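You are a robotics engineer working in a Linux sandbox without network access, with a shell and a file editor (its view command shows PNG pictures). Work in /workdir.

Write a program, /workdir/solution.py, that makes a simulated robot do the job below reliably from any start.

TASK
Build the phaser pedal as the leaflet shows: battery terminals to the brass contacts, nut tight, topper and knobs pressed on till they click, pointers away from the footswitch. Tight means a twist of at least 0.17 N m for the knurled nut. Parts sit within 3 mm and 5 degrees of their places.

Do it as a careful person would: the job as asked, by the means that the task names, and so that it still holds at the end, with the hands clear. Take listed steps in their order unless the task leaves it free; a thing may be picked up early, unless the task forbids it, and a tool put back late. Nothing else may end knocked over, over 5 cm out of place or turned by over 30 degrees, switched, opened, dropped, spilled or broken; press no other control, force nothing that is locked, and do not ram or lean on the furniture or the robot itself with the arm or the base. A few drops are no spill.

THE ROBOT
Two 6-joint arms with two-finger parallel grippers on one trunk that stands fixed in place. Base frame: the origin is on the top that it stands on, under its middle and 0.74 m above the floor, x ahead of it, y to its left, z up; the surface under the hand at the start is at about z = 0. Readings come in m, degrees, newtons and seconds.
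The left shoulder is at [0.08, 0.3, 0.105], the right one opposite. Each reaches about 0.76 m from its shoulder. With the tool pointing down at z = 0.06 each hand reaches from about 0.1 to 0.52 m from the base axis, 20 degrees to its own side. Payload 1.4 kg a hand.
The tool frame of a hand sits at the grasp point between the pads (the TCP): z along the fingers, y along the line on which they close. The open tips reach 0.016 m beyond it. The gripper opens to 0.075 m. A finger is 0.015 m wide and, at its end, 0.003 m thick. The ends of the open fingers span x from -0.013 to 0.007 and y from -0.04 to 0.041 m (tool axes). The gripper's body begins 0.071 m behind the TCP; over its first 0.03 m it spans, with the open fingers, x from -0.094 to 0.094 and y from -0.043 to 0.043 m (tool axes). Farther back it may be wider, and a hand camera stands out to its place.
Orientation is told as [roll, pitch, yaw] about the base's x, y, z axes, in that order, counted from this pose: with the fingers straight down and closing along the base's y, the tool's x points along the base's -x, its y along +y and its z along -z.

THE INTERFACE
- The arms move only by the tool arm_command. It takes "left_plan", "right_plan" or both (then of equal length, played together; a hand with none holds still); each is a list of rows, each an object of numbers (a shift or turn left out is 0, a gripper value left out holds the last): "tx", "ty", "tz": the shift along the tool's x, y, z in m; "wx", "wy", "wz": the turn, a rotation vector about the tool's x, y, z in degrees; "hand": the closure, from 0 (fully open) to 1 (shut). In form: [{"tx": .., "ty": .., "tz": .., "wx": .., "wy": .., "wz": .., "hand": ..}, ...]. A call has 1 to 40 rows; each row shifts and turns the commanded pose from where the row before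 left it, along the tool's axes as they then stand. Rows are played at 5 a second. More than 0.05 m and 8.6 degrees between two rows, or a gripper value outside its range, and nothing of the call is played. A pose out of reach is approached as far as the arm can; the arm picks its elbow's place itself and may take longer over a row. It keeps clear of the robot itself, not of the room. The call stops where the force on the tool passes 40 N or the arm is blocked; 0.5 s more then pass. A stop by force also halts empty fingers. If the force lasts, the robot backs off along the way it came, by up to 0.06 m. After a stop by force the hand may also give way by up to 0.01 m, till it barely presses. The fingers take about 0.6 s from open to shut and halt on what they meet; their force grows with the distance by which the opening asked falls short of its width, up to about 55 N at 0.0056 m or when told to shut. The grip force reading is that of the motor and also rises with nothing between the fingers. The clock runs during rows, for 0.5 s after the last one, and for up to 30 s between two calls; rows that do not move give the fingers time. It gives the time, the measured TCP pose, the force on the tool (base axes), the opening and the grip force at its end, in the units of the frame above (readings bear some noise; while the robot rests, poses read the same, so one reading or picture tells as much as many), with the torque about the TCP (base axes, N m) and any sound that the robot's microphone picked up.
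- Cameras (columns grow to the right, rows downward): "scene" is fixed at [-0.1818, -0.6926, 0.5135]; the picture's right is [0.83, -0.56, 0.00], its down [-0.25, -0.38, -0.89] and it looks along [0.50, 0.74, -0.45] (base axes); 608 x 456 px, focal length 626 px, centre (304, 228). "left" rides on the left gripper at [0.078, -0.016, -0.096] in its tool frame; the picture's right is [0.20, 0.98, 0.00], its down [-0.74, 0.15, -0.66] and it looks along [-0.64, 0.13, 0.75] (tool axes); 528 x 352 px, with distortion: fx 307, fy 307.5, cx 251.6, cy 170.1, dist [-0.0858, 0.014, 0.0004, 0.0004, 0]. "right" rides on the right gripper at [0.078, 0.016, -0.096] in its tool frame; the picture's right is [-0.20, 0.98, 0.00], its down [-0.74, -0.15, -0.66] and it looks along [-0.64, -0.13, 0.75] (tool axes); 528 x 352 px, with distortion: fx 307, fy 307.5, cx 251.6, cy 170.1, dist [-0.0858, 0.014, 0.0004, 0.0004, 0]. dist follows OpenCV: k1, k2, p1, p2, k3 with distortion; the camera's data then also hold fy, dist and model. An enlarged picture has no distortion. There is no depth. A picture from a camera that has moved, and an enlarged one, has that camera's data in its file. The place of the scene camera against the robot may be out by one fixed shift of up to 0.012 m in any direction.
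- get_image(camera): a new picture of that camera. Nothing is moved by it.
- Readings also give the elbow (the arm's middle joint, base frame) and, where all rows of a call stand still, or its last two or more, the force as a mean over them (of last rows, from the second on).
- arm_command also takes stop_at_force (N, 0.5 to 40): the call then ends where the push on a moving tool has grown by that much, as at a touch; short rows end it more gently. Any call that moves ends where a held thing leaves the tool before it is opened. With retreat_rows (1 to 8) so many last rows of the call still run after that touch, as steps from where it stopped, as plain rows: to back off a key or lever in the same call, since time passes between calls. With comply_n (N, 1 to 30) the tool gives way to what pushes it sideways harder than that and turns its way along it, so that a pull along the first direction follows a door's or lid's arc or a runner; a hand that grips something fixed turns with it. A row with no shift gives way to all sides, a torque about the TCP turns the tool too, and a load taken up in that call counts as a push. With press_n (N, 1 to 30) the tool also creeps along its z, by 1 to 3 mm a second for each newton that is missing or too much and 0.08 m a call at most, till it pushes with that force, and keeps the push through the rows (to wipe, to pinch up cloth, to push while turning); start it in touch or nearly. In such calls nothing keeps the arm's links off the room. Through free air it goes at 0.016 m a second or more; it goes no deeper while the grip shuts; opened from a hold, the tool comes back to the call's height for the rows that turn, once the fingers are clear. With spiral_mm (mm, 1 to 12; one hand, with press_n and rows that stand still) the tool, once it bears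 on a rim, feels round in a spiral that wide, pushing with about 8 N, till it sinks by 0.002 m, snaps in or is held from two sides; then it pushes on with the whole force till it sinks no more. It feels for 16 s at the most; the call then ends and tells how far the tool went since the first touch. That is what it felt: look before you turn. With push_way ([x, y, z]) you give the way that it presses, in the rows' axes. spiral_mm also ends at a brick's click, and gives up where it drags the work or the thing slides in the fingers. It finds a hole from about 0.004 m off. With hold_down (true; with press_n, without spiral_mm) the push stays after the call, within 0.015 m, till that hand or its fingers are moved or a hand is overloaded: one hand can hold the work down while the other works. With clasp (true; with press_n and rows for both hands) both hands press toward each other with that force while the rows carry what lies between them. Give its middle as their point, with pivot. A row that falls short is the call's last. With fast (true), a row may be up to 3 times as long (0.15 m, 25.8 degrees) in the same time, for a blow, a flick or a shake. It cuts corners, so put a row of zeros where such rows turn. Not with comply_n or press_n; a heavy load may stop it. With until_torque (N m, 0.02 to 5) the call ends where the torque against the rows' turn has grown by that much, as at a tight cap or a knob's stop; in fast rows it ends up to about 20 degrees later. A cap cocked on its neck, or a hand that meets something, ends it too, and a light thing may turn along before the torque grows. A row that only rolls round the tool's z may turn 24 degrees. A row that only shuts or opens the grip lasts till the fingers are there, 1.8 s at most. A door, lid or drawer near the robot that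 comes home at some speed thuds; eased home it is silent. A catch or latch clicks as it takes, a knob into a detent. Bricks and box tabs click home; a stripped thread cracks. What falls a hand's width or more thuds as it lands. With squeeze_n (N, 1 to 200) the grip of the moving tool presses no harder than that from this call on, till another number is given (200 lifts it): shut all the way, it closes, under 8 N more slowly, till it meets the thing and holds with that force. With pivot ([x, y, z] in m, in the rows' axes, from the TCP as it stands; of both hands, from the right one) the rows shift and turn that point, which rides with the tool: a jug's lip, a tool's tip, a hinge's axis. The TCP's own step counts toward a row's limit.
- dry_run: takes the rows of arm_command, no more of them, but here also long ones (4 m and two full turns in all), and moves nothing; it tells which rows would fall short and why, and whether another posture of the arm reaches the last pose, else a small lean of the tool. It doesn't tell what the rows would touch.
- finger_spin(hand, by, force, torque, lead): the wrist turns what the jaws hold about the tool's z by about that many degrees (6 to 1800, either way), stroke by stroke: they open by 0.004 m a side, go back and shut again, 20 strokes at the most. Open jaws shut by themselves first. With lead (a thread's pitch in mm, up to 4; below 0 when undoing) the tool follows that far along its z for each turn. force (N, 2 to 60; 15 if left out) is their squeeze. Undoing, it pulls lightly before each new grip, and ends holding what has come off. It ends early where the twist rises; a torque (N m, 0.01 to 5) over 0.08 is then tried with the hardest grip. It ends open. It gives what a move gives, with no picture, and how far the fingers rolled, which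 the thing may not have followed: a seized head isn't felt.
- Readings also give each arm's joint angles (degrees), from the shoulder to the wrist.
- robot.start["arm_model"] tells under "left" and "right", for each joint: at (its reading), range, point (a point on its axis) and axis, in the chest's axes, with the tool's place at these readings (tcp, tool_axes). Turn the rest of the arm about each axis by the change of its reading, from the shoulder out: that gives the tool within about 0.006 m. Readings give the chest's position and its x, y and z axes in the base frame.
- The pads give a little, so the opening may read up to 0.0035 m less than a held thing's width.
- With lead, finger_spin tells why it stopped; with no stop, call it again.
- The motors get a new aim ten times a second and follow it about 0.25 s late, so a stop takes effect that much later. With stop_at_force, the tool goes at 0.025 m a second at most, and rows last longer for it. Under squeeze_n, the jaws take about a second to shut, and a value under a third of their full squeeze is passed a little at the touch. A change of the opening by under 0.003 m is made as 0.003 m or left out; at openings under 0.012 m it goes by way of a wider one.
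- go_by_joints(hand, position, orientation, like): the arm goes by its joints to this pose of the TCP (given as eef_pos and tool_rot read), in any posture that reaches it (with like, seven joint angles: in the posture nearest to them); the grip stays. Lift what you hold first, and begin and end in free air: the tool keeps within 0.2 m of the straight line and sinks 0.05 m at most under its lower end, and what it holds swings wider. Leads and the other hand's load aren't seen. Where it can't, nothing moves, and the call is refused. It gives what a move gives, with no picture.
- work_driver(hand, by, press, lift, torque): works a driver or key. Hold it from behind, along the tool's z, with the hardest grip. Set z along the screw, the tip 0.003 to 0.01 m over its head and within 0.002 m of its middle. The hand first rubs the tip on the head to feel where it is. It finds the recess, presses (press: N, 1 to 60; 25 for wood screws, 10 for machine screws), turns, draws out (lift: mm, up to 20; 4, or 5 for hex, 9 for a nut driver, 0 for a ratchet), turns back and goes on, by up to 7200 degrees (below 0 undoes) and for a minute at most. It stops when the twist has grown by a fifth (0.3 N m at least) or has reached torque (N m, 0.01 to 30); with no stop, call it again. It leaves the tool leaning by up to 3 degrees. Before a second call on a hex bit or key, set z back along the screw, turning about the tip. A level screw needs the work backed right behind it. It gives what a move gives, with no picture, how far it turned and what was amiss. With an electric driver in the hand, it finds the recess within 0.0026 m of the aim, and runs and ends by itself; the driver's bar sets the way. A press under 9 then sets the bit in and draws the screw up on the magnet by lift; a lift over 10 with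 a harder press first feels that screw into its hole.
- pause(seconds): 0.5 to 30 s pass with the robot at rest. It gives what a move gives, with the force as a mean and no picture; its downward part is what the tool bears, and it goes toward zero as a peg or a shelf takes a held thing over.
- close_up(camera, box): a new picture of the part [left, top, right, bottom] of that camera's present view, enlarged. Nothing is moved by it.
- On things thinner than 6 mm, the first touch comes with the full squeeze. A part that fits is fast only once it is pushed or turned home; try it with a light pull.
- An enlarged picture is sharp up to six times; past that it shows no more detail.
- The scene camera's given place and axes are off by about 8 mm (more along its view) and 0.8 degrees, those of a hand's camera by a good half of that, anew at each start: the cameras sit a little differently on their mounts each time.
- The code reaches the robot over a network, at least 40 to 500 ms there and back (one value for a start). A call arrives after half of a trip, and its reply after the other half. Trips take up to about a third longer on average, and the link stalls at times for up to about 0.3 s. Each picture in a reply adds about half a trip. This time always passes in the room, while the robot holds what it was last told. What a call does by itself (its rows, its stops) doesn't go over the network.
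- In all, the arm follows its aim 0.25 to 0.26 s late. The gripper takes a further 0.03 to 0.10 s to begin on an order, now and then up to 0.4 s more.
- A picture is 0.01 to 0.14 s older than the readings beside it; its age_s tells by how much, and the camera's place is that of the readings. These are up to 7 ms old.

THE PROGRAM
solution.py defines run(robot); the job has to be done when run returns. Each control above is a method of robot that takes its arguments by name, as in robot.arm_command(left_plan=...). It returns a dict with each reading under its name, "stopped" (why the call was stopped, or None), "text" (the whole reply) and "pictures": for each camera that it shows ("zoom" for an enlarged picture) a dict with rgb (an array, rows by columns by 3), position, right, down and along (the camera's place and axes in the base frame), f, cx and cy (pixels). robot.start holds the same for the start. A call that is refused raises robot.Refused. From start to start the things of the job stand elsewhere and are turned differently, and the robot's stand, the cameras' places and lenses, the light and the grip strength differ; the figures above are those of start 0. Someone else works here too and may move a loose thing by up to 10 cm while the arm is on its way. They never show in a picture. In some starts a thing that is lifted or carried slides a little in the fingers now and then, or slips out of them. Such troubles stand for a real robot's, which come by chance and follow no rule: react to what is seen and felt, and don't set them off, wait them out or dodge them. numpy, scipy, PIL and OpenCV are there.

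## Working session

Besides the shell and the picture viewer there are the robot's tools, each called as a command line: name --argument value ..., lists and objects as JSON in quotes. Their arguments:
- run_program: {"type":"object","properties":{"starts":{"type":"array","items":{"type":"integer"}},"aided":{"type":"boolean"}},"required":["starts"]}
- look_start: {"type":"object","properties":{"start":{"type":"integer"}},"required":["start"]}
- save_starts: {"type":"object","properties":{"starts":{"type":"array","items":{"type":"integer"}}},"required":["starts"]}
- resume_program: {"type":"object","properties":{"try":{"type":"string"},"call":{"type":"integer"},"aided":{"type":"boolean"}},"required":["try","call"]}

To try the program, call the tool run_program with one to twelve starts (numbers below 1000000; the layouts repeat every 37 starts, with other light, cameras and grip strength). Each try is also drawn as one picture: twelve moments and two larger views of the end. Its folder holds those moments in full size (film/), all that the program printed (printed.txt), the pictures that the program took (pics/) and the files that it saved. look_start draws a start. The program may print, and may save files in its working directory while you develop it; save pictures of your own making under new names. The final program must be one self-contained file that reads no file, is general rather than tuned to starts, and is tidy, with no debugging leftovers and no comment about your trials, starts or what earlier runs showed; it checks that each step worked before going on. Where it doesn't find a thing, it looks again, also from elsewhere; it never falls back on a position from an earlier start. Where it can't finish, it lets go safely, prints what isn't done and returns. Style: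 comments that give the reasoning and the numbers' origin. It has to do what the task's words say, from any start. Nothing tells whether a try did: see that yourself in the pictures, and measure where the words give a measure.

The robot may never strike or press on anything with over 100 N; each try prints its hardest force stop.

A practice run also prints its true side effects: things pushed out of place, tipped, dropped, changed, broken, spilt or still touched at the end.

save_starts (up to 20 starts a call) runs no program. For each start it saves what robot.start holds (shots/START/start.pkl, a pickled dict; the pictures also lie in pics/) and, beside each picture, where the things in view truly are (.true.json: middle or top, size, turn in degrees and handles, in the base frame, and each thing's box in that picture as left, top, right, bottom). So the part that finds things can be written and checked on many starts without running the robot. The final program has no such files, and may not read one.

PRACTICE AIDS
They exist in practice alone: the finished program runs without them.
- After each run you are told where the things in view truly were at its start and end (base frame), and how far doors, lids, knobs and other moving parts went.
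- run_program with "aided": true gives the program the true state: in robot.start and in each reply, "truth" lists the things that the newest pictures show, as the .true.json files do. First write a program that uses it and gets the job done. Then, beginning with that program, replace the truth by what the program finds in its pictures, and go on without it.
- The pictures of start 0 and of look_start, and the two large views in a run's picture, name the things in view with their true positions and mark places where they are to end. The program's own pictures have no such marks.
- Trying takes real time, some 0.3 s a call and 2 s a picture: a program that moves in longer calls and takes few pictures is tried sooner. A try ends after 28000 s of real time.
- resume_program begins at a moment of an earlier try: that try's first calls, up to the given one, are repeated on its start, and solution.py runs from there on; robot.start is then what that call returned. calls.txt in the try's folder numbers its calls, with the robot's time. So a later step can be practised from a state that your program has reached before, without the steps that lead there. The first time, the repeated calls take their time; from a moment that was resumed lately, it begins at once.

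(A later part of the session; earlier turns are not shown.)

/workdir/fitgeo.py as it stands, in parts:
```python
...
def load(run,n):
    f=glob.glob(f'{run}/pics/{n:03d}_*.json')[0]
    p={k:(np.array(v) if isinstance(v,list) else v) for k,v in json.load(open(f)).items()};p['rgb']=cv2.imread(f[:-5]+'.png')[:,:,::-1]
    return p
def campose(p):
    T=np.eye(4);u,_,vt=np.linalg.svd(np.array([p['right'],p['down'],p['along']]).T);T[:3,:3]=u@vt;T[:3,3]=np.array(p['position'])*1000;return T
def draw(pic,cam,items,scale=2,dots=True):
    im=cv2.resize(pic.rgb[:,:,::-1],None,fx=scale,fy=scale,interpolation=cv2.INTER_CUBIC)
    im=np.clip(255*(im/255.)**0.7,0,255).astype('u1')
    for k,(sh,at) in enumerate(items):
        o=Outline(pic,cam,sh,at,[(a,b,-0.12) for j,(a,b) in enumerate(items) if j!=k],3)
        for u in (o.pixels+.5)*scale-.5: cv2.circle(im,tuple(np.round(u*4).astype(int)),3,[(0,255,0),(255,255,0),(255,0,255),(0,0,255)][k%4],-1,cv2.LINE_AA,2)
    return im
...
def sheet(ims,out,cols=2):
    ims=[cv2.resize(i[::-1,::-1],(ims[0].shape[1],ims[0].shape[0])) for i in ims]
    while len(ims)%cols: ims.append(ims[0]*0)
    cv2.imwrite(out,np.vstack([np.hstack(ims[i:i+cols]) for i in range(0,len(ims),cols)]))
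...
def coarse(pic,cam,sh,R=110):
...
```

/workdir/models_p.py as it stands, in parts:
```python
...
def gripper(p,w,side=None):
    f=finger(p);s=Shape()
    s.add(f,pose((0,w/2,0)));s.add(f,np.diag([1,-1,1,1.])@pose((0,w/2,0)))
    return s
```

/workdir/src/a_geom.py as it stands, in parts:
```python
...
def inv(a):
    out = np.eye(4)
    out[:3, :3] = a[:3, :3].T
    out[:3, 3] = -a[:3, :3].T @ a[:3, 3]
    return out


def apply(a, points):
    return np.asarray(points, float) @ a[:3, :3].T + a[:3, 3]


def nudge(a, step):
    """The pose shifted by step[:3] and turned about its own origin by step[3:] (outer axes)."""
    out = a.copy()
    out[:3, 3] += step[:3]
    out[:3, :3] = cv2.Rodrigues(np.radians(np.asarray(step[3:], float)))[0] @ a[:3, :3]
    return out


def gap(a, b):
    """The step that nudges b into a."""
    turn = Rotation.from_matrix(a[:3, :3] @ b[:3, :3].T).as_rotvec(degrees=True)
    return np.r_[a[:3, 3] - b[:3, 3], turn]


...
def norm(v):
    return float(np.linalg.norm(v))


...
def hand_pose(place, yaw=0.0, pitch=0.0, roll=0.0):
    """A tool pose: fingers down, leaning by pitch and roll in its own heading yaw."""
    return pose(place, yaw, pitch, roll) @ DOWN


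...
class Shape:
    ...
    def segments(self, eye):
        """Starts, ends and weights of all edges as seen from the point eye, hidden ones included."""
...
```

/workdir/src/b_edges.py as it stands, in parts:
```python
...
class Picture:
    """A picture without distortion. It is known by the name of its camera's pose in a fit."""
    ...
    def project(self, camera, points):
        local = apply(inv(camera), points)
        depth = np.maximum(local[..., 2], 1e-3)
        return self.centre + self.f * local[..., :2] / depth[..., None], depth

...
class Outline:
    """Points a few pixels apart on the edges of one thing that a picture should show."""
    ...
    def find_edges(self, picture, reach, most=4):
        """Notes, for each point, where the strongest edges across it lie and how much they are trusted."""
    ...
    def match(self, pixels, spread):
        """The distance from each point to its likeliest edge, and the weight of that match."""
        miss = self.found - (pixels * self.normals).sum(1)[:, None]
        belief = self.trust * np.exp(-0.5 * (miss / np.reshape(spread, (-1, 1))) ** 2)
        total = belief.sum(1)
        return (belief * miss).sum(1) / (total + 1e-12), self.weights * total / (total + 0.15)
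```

View /workdir/tmp/a.png

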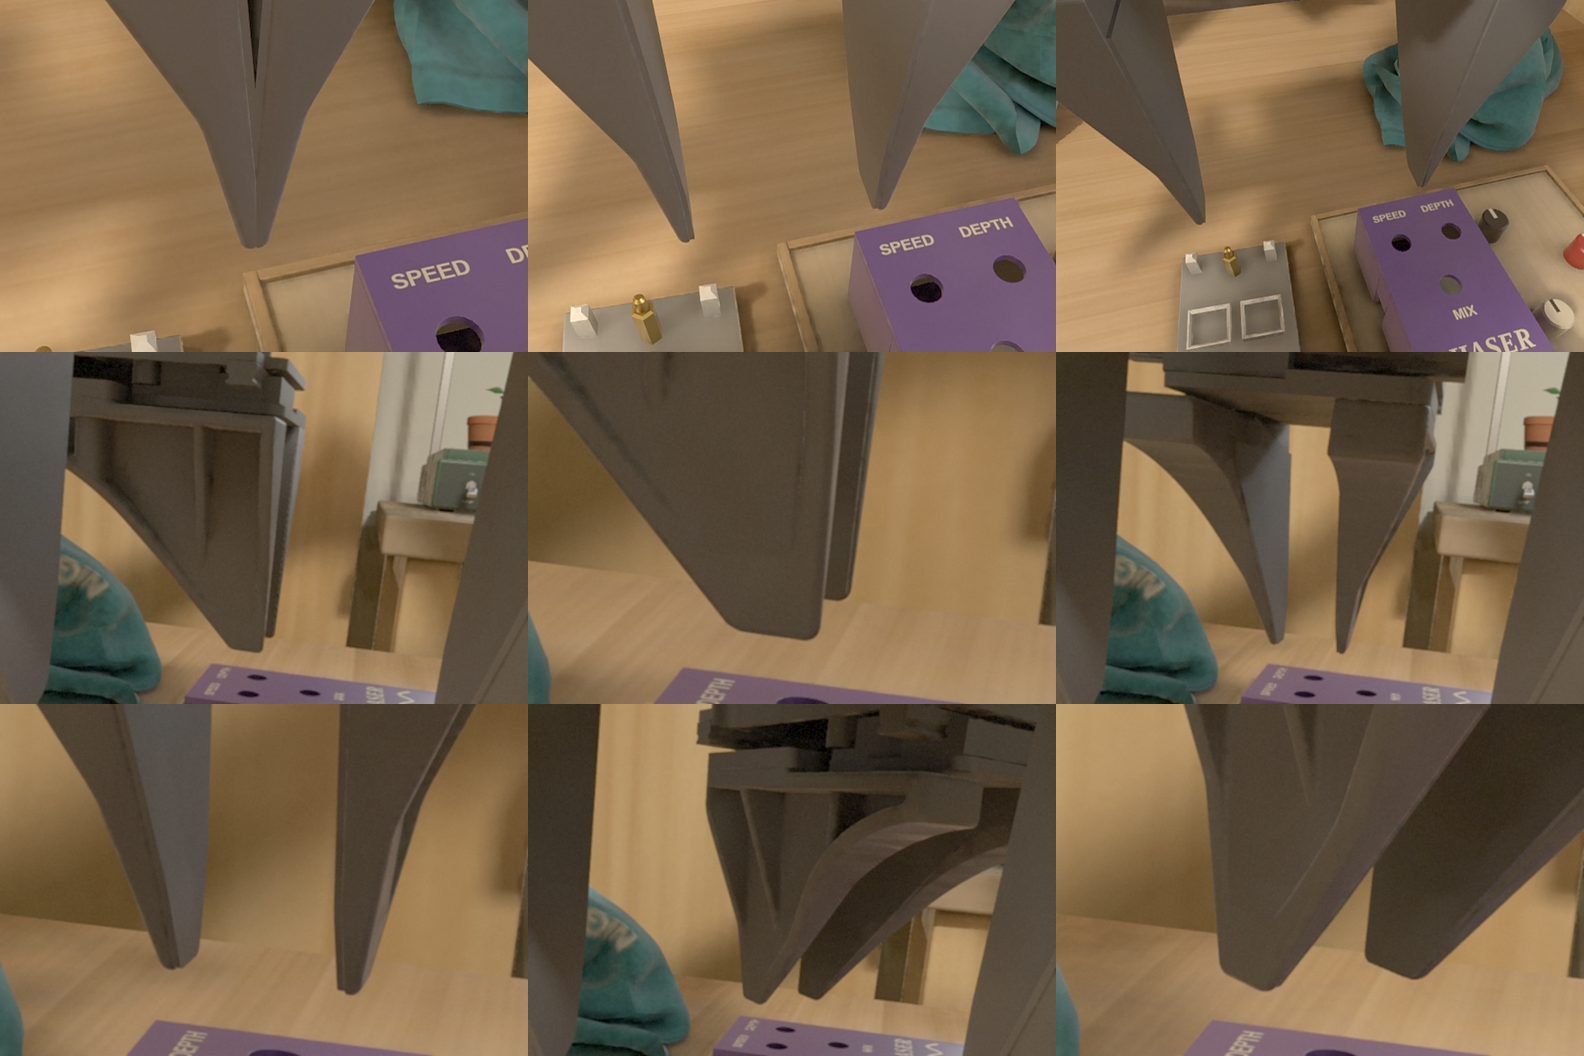

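```bash
cd /workdir; cat > tmp/fg.py <<'EOF'
import sys;sys.path.insert(0,'.')
from fitgeo import *;from models_p import *
def rd(st,h): 
    r=st[h+'_tool_rot'];return hand_pose(np.array(st[h+'_eef_pos'])*1000,r[2],r[1],r[0])
P=dict(a0=-6,b0=6,t0=1.8,a1=-23,b1=7,t1=6.3,z1=-10,a2=-40,b2=8,t2=16,z2=-35,a3=-56,b3=9,t3=23,z3=-52,g=0,g0=0)
items=[]
for run in ('008_start8','007_start8','007_start3'):
    am,L=pickle.load(open(f'runs/{run}/log.pkl','rb'))
    for i,e in enumerate(L):
        h=e['h']
        if e['tag']=='own':
            m={'8left':[-4.4,-1.3,2.5],'8right':[3.8,-.85,0],'3left':[2.8,-2.9,0],'3right':[8.9,3.1,-8.7]}[run[-1]+h]
            items.append((Picture(e['pic'],run[-1]+h),nudge(inv(rd(e['st'],h))@campose(e['pic']),m+[0,0,0]),e['st'][h+'_gripper_width']*1000,inv(rd(e['st'],h))@campose(e['pic'])))
        elif e['tag']=='grip' and run[:3]=='008':
            C=inv(rd(e['st'],'right'))@campose(e['pic']);w=e['st']['right_gripper_width']*1000
            if i%2==0: C1=coarse(Picture(e['pic'],0),C,gripper(P,w))
            items.append((Picture(e['pic'],'s%d'%(i//2)),C1,w,C))
cams={p.camera:c for p,c,w,_ in items};nom={p.camera:c for p,_,w,c in items};keys=list(cams);fr=[k for k in P if k not in('z2','z3')];P0=dict(P)
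for spread,uf in [(1.5,0),(1.5,1),(1,1),(.8,1),(.6,1),(.5,1),(.4,1),(.3,1),(.3,1)]:
    O=[]
    for pic,_,w,_ in items:
        o=Outline(pic,cams[pic.camera],gripper(P,w),np.eye(4),[]);o.sp=np.maximum(spread*pic.f/o.depth,.8);o.find_edges(pic,int(np.ceil(2.5*o.sp.max())));O.append(o)
    for it in range(3):
        def pix(P,cams):
            out=[]
            for (pic,_,w,_),o in zip(items,O):
                A,B,_=gripper(P,w).segments(np.zeros(3));out.append(pic.project(cams[pic.camera],A[o.index]+o.part[:,None]*(B-A)[o.index])[0])
            return out
        val=lambda P,c:np.concatenate([(u*o.normals).sum(1) for u,o in zip(pix(P,c),O)])
        m=[o.match(u,o.sp) for u,o in zip(pix(P,cams),O)];r=np.concatenate([a for a,b in m]);w=np.concatenate([b for a,b in m]);v0=val(P,cams)
        f=fr if uf else []
        J=np.array([(val({**P,k:P[k]+.01},cams)-v0)/.01 for k in f]+[(val(P,{**cams,k:nudge(cams[k],d*.01)})-v0)/.01 for k in keys for d in np.eye(6)]).T
        reg=np.r_[np.full(len(f),1.),np.concatenate([[.5,.5,.5,60,60,60] if k[0]!='s' else [.02,.02,.02,.5,.5,.5] for k in keys])]
        x0=np.r_[[P0[k]-P[k] for k in f],np.concatenate([gap(nom[k],cams[k]) for k in keys])]
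        x=np.linalg.solve(J.T@(J*w[:,None])+np.diag(reg),J.T@(w*r)+reg*x0)
        for i,k in enumerate(f):P[k]+=x[i]
        for i,k in enumerate(keys):cams[k]=nudge(cams[k],x[len(f)+6*i:][:6])
    print(np.sqrt((w*r*r).sum()/w.sum()),w.sum()/sum(o.weights.sum() for o in O))
print({k:round(float(v),2) for k,v in P.items()})
for k in keys:print(k,gap(cams[k],nom[k]))
print(nom['8left'].round(4).tolist(),nom['3right'].round(4).tolist(),nom['8right'].round(4).tolist())
sheet([draw(items[i][0],cams[items[i][0].camera],[(gripper(P,items[i][2]),np.eye(4))],1.1) for i in (0,4,5,6,7,11)],'tmp/a.png',3)
EOF
python3 tmp/fg.py
```

```text
3.1375593348046364 0.8517286129680289
2.4983307332357314 0.8724696635219367
1.924945131613504 0.8426726248950606
1.636282852997791 0.8212037463467354
1.336197949977883 0.7942649903190727
1.1993274583933375 0.7786463314729022
1.099071983717622 0.7547101630314443
1.0253802407660482 0.7186431912435463
1.0231176919714293 0.7213305469838442
{'a0': -3.41, 'b0': 7.57, 't0': 1.54, 'a1': -27.56, 'b1': 7.96, 't1': 6.42, 'z1': -12.87, 'a2': -45.43, 'b2': 9.4, 't2': 14.76, 'z2': -35.0, 'a3': -59.79, 'b3': 9.47, 't3': 21.29, 'z3': -52.0, 'g': 1.93, 'g0': -0.45}
8left [-5.31  0.98  5.73  0.74 -0.38  0.2 ]
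8right [ 3.34 -2.84  2.11 -0.27  0.22 -0.19]
s3 [  2.31 -36.12   9.24   0.29  -1.75  -1.1 ]
s4 [ 21.65 -14.94 -15.32  -1.91  -4.34  -1.47]
s5 [ 33.     2.3  -16.4    1.03  -5.45  -1.94]
s6 [ -1.18  34.77 -38.91   5.8   -6.58  -6.94]
s7 [ 19.88 -80.06  59.75 -15.26   2.58   9.72]
3left [3.13 0.57 2.21 0.17 0.24 0.56]
3right [ 9.39  0.4  -9.23 -0.59  0.16 -0.3 ]
[[0.2037, -0.7376, -0.6437, 79.2692], [0.979, 0.1537, 0.1336, -16.469], [0.0004, -0.6575, 0.7535, -96.8332], [0.0, 0.0, 0.0, 1.0]] [[-0.2032, -0.7382, -0.6432, 76.4907], [0.9791, -0.153, -0.1337, 15.5668], [0.0003, -0.657, 0.7539, -93.5666], [0.0, 0.0, 0.0, 1.0]] [[-0.203, -0.7383, -0.6431, 78.2106], [0.9792, -0.1524, -0.1341, 16.4725], [0.001, -0.657, 0.7539, -95.9636], [0.0, 0.0, 0.0, 1.0]]
```

View /workdir/tmp/a.png

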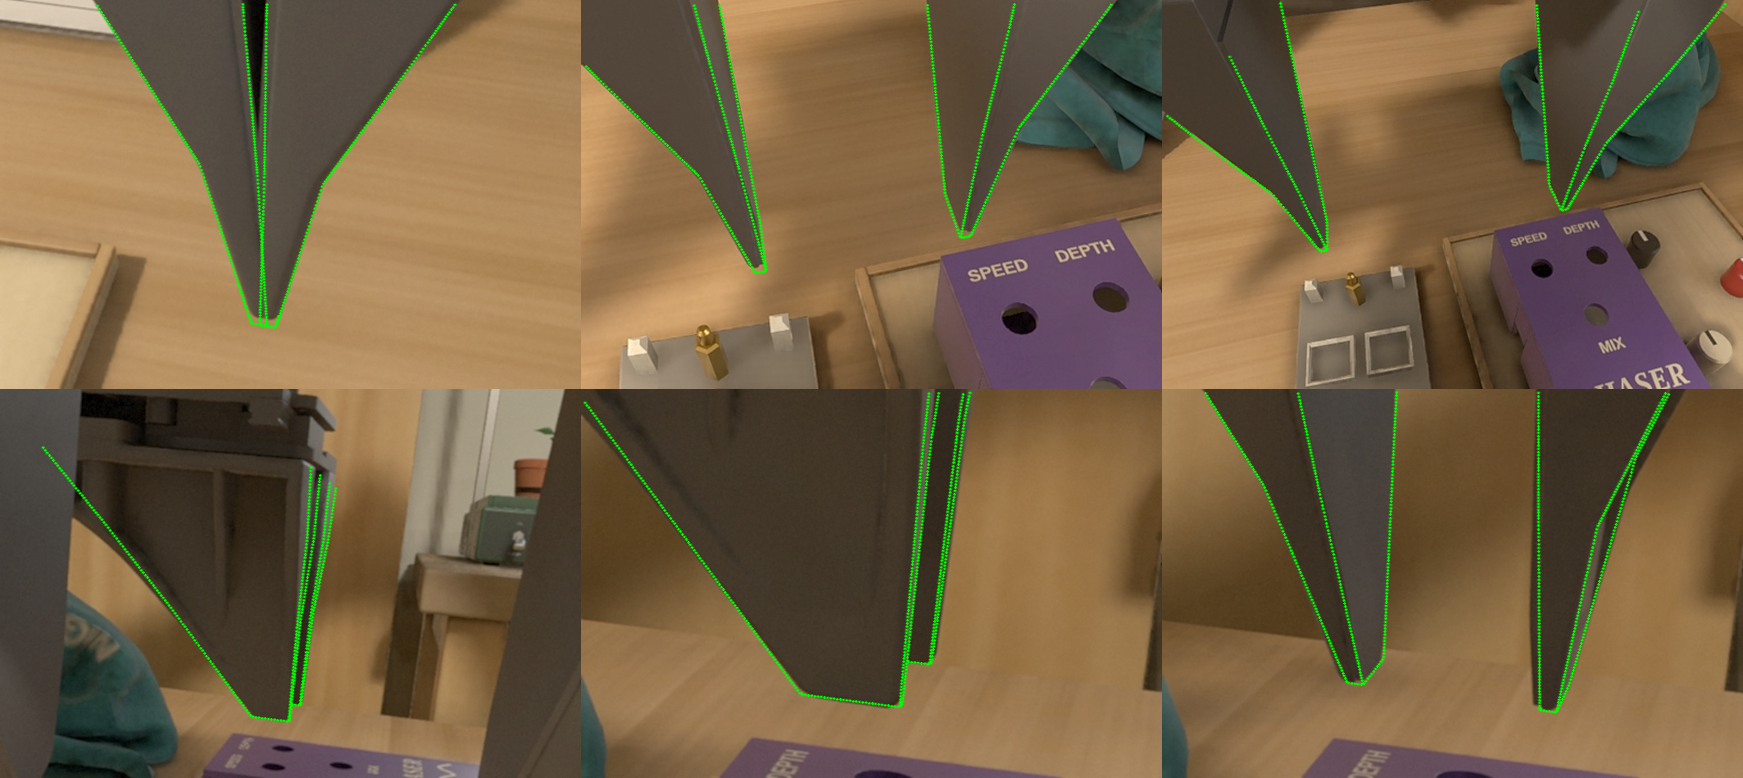

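```bash
cd /workdir; cat > src/d_arm.py <<'EOF'
from a_geom import *


class Trouble(Exception):
    """A step could not be done."""


class Arm:
    """One arm: its readings, its commanded pose and what has been learnt of its errors."""

    JOINTS = [0, 1, 3, 4, 5, 6]     # the third of the seven readings is not a joint
    PLAY = np.array([0.13, 0.35, 0.40, 0.30, 0.30, 0.20])

    def __init__(self, robot, side):
        self.robot, self.side = robot, side
        start = robot.start
        model = start["arm_model"][side]
        chest = np.eye(4)
        chest[:3, 3] = 1000 * np.array(start["chest position"])
        self.zero = np.array(model["at"])[self.JOINTS]
        self.range = np.array(model["range"])[self.JOINTS]
        self.points = apply(chest, 1000 * np.array(model["point"])[self.JOINTS])
        axes = np.array(model["axis"])[self.JOINTS]
        self.axes = axes / np.linalg.norm(axes, axis=1, keepdims=True)
        self.home = np.eye(4)
        self.home[:3, :3] = Rotation.from_matrix(np.array(model["tool_axes"]).T).as_matrix()
        self.home[:3, 3] = apply(chest, 1000 * np.array(model["tcp"]))
        self.offsets = np.zeros(6)
        self.take(start)
        self.aim = self.q.copy()

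    def chain(self, q):
        """The tool's pose at these joint angles, and how it moves per degree of each joint."""
        link, points, axes = np.eye(4), [], []
        for point, axis, angle in zip(self.points, self.axes, np.radians(q - self.zero)):
            points.append(apply(link, point))
            axes.append(link[:3, :3] @ axis)
            turn = np.eye(4)
            turn[:3, :3] = cv2.Rodrigues(axis * angle)[0]
            turn[:3, 3] = point - turn[:3, :3] @ point
            link = link @ turn
        tool = link @ self.home
        return tool, np.c_[np.radians(np.cross(axes, tool[:3, 3] - points)), axes].T

    def solve(self, tool, q):
        """The joint angles near q that give this pose, and how far (mm) they miss it."""
        for _ in range(30):
            now, rates = self.chain(q)
            miss = gap(tool, now)
            if norm(miss) < 1e-3:
                break
            step = np.linalg.solve(rates.T @ rates + 1e-3 * np.eye(6), rates.T @ miss)
            q = q + step * min(1, 20 / np.abs(step).max())
        return q, norm(miss)

    def take(self, reply):
        roll, pitch, yaw = reply[self.side + "_tool_rot"]
        self.read = hand_pose(1000 * np.array(reply[self.side + "_eef_pos"]), yaw, pitch, roll)
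        self.q = self.solve(self.read, np.array(reply[self.side + "_joint angles"])[self.JOINTS])[0]
        self.opening = 1000 * reply[self.side + "_gripper_width"]
        self.force = np.array(reply[self.side + "_force"])

    def rows(self, path):
        rows, last = [], self.chain(self.aim)[0]
        for q in path:
            now = self.chain(q)[0]
            step = inv(last) @ now
            turn = Rotation.from_matrix(step[:3, :3]).as_rotvec(degrees=True)
            rows.append(dict(zip(("tx", "ty", "tz", "wx", "wy", "wz"), map(float, np.r_[step[:3, 3] / 1000, turn]))))
            last = now
        return rows

    def play(self, path, **options):
        reply = self.robot.arm_command(**{self.side + "_plan": self.rows(path)}, **options)
        self.take(reply)
        self.aim = path[-1]
        return reply
EOF
cat > build.py <<'EOF'
import re,sys
out=''
for f in sys.argv[1:]:
    s=open(f).read()
    s=re.sub(r'^from [a-z]_\w+ import \*\n','',s,flags=re.M)
    out+=s.strip('\n')+'\n\n\n'
open('/workdir/solution.py','w').write(out.rstrip('\n')+'\n')
EOF
cat > tmp/exp.py <<'EOF'
def run(robot):
    import pickle
    log=[];rng=np.random.default_rng(0)
    for side in ('left','right'):
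        a=Arm(robot,side)
        def to(q,n,tail,tag):
            a.play([a.aim+(q-a.aim)*(i+1)/n for i in range(n)]+[q]*tail);log.append((side,tag,a.aim.copy(),a.q.copy(),a.force,a.read))
        to(a.solve(hand_pose((380,-20,100),0),a.q)[0],20,3,'go')
        for j in range(6):
            for d in [1]*9+[-1]*12+[1]*3:
                to(a.aim+np.eye(6)[j]*d*0.1*(1 if j==0 else 1.5),1,1,j)
        to(a.zero,20,3,'go')
    pickle.dump(log,open('log.pkl','wb'))
EOF
python3 build.py src/a_geom.py src/d_arm.py tmp/exp.py
```

```text
(no output)
```

run_program --starts '[12]'

```text
start 12: the program ran to its end; ended at 328 s after 292 calls; force stops 0; side effects: jacket on hook is still touched; picture: runs/009_start12/film.png
truly, at the start (base frame, m): pedal base middle [0.22, -0.05, 0.034], turned -92.0 degrees; pedal jack middle [0.185, 0.215, 0.016], turned -80.0 degrees; pedal jack middle [0.239, 0.224, 0.016], turned -80.0 degrees; block battery middle [0.308, 0.195, 0.015], turned -80.0 degrees; phaser circuit board middle [0.216, 0.149, 0.032], turned -80.0 degrees; pedal shell middle [0.24, -0.195, 0.027], turned -90.0 degrees; knurled nut middle [0.18, -0.253, 0.011], turned 0.0 degrees; footswitch topper middle [0.21, -0.297, 0.013], turned 0.0 degrees; pointer knob middle [0.24, -0.253, 0.015], turned -90.0 degrees; pointer knob middle [0.27, -0.297, 0.015], turned -90.0 degrees; pointer knob middle [0.3, -0.253, 0.015], turned -90.0 degrees; teal band t-shirt middle [0.463, -0.321, 0.032], its own corners (two of the hem, then the upper outer ends) [[0.384, -0.325, 0.001], [0.456, -0.317, 0.001], [0.512, -0.419, 0.001], [0.408, -0.244, 0.001]], the middle of its top edge [0.547, -0.343, 0.005], 21% lying open; pedal leaflet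 middle [0.516, 0.254, 0.133], turned -88.0 degrees; pedal hardware board middle [0.24, -0.235, 0.005], turned -90.0 degrees; pedal electronics board middle [0.251, 0.185, 0.008], turned -80.0 degrees; kitchen scale middle [0.23, 0.7, 0.149], turned -90.0 degrees
truly, at the end (base frame, m): pedal base middle [0.22, -0.05, 0.034], turned -92.0 degrees; pedal jack middle [0.185, 0.215, 0.016], turned -80.0 degrees; pedal jack middle [0.239, 0.224, 0.016], turned -80.0 degrees; block battery middle [0.308, 0.195, 0.015], turned -80.0 degrees; phaser circuit board middle [0.216, 0.149, 0.032], turned -80.0 degrees; pedal shell middle [0.24, -0.195, 0.027], turned -90.0 degrees; knurled nut middle [0.18, -0.253, 0.011], turned 0.0 degrees; footswitch topper middle [0.21, -0.297, 0.013], turned 0.0 degrees; pointer knob middle [0.24, -0.253, 0.015], turned -90.0 degrees; pointer knob middle [0.27, -0.297, 0.015], turned -90.0 degrees; pointer knob middle [0.3, -0.253, 0.015], turned -90.0 degrees; teal band t-shirt middle [0.463, -0.321, 0.032], its own corners (two of the hem, then the upper outer ends) [[0.384, -0.325, 0.001], [0.456, -0.317, 0.001], [0.512, -0.419, 0.001], [0.408, -0.244, 0.001]], the middle of its top edge [0.547, -0.343, 0.005], 21% lying open; pedal leaflet middle [0.527, 0.292, 0.133], turned -86.0 degrees; pedal electronics board middle [0.251, 0.185, 0.008], turned -80.0 degrees; pedal hardware board middle [0.24, -0.235, 0.005], turned -90.0 degrees; jacket middle [0.6, -0.068, 0.493], turned -91.0 degrees
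```

```bash
cd /workdir; cat > tmp/pl.py <<'EOF'
import pickle,numpy as np,cv2
L=pickle.load(open('runs/009_start12/log.pkl','rb'))
im=np.full((900,1500,3),255,'u1')
for si,side in enumerate(('left','right')):
    D=[e for e in L if e[0]==side][:-1];A=np.array([e[2] for e in D]);Q=np.array([e[3] for e in D])
    for j in range(6):
        for arr,c in ((A,(0,0,255)),(Q,(0,0,0))):
            p=np.c_[si*750+np.arange(len(D))*5,j*150+105-(arr[:,j]-A[0,j])*70].astype('i4');cv2.polylines(im,[p],False,c,1,cv2.LINE_AA)
cv2.imwrite('tmp/a.png',im)
EOF
python3 tmp/pl.py
```

```text
(no output)
```

View /workdir/tmp/a.png

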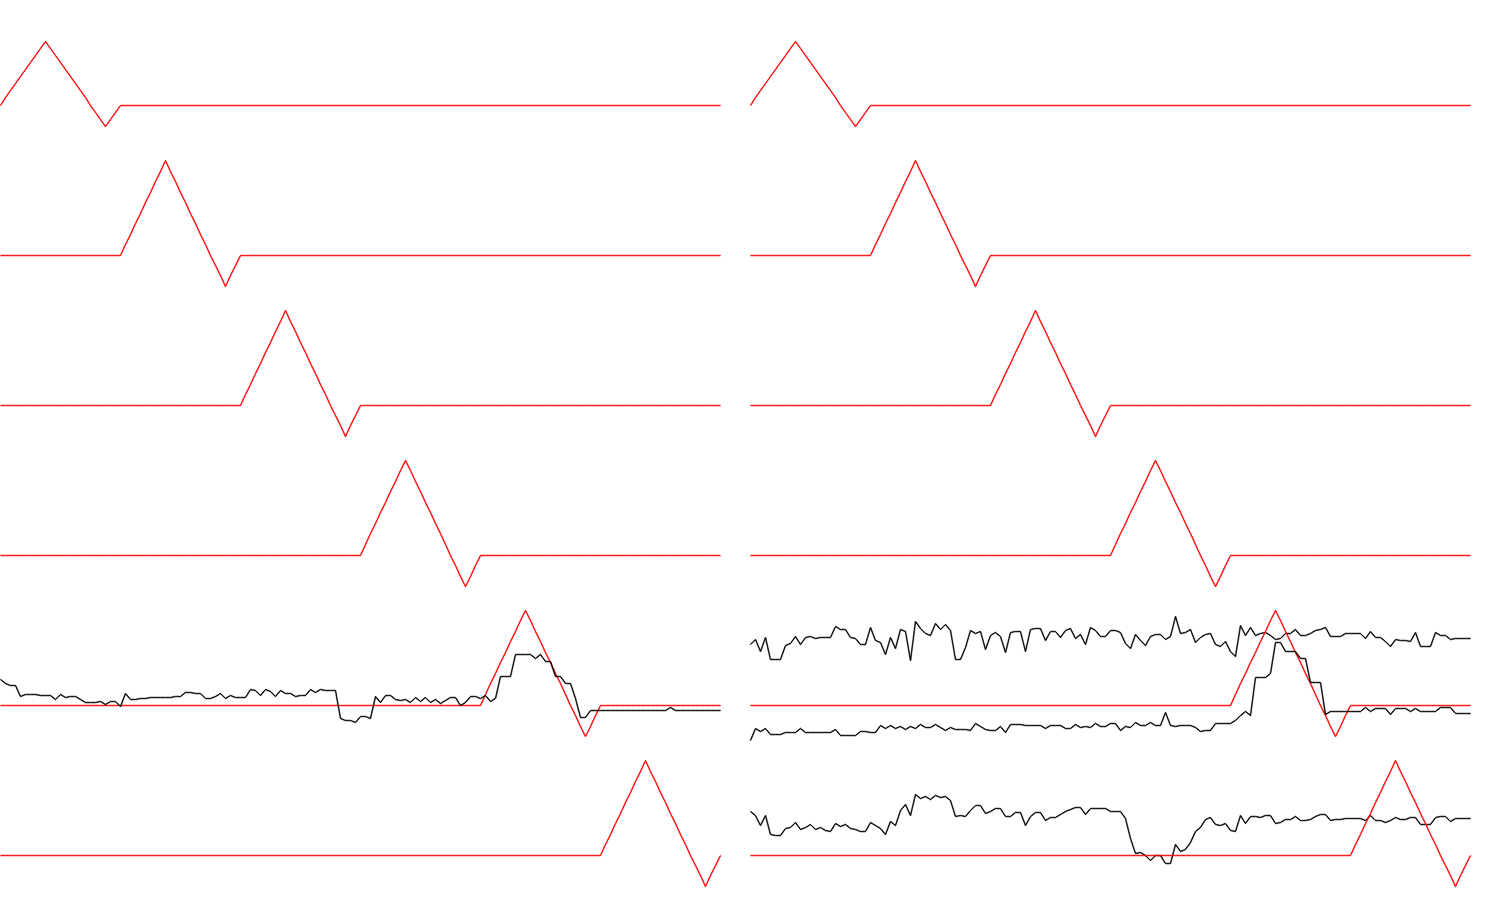

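```bash
cd /workdir; python3 -c "
import pickle,numpy as np
np.set_printoptions(precision=1,suppress=True)
L=pickle.load(open('runs/009_start12/log.pkl','rb'))
for e in L:
    if e[1]=='go':print(e[0],e[2],e[3],e[5][:3,3],e[4])
"
```

```text
left [41.3 58.1 24.  97.6 90.  41.4] [22.8 41.6 50.6 87.6 90.3 22.8] [425.4 129.  112.8] [-2.1  1.  -0.5]
left [ 0.4 25.6 76.2 79.2 89.7  0.4] [21.1 42.  49.6 88.  89.9 21.2] [431.1 139.4 113.7] [-2.6 -0.6 -0.5]
right [37.6 46.9 44.2 88.8 90.  37.6] [22.4 39.  53.8 87.5 89.5 28.9] [ 415.9 -129.2  118.6] [1.3 0.  1.4]
right [ 0.4 26.6 73.4 81.6 89.6  0.4] [14.3 37.8 55.7 87.9 90.  20.1] [ 427.4 -190.6  119.5] [-11.2  -2.4  -4.7]
```

```bash
cd /workdir; sed -i 's/hand_pose((380,-20,100),0)/hand_pose((300,-10,110),0)/' tmp/exp.py; python3 build.py src/a_geom.py src/d_arm.py tmp/exp.py; sed -i 's/009_start12/010_start12/' tmp/pl.py
```

```text
(no output)
```

run_program --starts '[12]'

```text
start 12: the program ran to its end; ended at 338 s after 292 calls; force stops 0; side effects: none; picture: runs/010_start12/film.png
truly, at the start (base frame, m): pedal base middle [0.22, -0.05, 0.034], turned -92.0 degrees; pedal jack middle [0.185, 0.215, 0.016], turned -80.0 degrees; pedal jack middle [0.239, 0.224, 0.016], turned -80.0 degrees; block battery middle [0.308, 0.195, 0.015], turned -80.0 degrees; phaser circuit board middle [0.216, 0.149, 0.032], turned -80.0 degrees; pedal shell middle [0.24, -0.195, 0.027], turned -90.0 degrees; knurled nut middle [0.18, -0.253, 0.011], turned 0.0 degrees; footswitch topper middle [0.21, -0.297, 0.013], turned 0.0 degrees; pointer knob middle [0.24, -0.253, 0.015], turned -90.0 degrees; pointer knob middle [0.27, -0.297, 0.015], turned -90.0 degrees; pointer knob middle [0.3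, -0.253, 0.015], turned -90.0 degrees; teal band t-shirt middle [0.463, -0.321, 0.032], its own corners (two of the hem, then the upper outer ends) [[0.384, -0.325, 0.001], [0.456, -0.317, 0.001], [0.512, -0.419, 0.001], [0.408, -0.244, 0.001]], the middle of its top edge [0.547, -0.343, 0.005], 21% lying open; pedal leaflet middle [0.516, 0.254, 0.133], turned -88.0 degrees; pedal hardware board middle [0.24, -0.235, 0.005], turned -90.0 degrees; pedal electronics board middle [0.251, 0.185, 0.008], turned -80.0 degrees; kitchen scale middle [0.23, 0.7, 0.149], turned -90.0 degrees
truly, at the end (base frame, m): pedal base middle [0.22, -0.05, 0.034], turned -92.0 degrees; pedal jack middle [0.185, 0.215, 0.016], turned -80.0 degrees; pedal jack middle [0.239, 0.224, 0.016], turned -80.0 degrees; block battery middle [0.308, 0.195, 0.015], turned -80.0 degrees; phaser circuit board middle [0.216, 0.149, 0.032], turned -80.0 degrees; pedal shell middle [0.24, -0.195, 0.027], turned -90.0 degrees; knurled nut middle [0.18, -0.253, 0.011], turned 0.0 degrees; footswitch topper middle [0.21, -0.297, 0.013], turned 0.0 degrees; pointer knob middle [0.24, -0.253, 0.015], turned -90.0 degrees; pointer knob middle [0.27, -0.297, 0.015], turned -90.0 degrees; pointer knob middle [0.3, -0.253, 0.015], turned -90.0 degrees; pedal leaflet middle [0.515, 0.259, 0.133], turned -88.0 degrees; pedal hardware board middle [0.24, -0.235, 0.005], turned -90.0 degrees; teal band t-shirt middle [0.463, -0.321, 0.032], its own corners (two of the hem, then the upper outer ends) [[0.384, -0.325, 0.001], [0.456, -0.317, 0.001], [0.512, -0.419, 0.001], [0.408, -0.244, 0.001]], the middle of its top edge [0.547, -0.343, 0.005], 21% lying open; pedal electronics board middle [0.251, 0.185, 0.008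], turned -80.0 degrees; jacket middle [0.603, -0.156, 0.493], turned -84.0 degrees
```

```bash
cd /workdir; python3 tmp/pl.py
```

```text
(no output)
```

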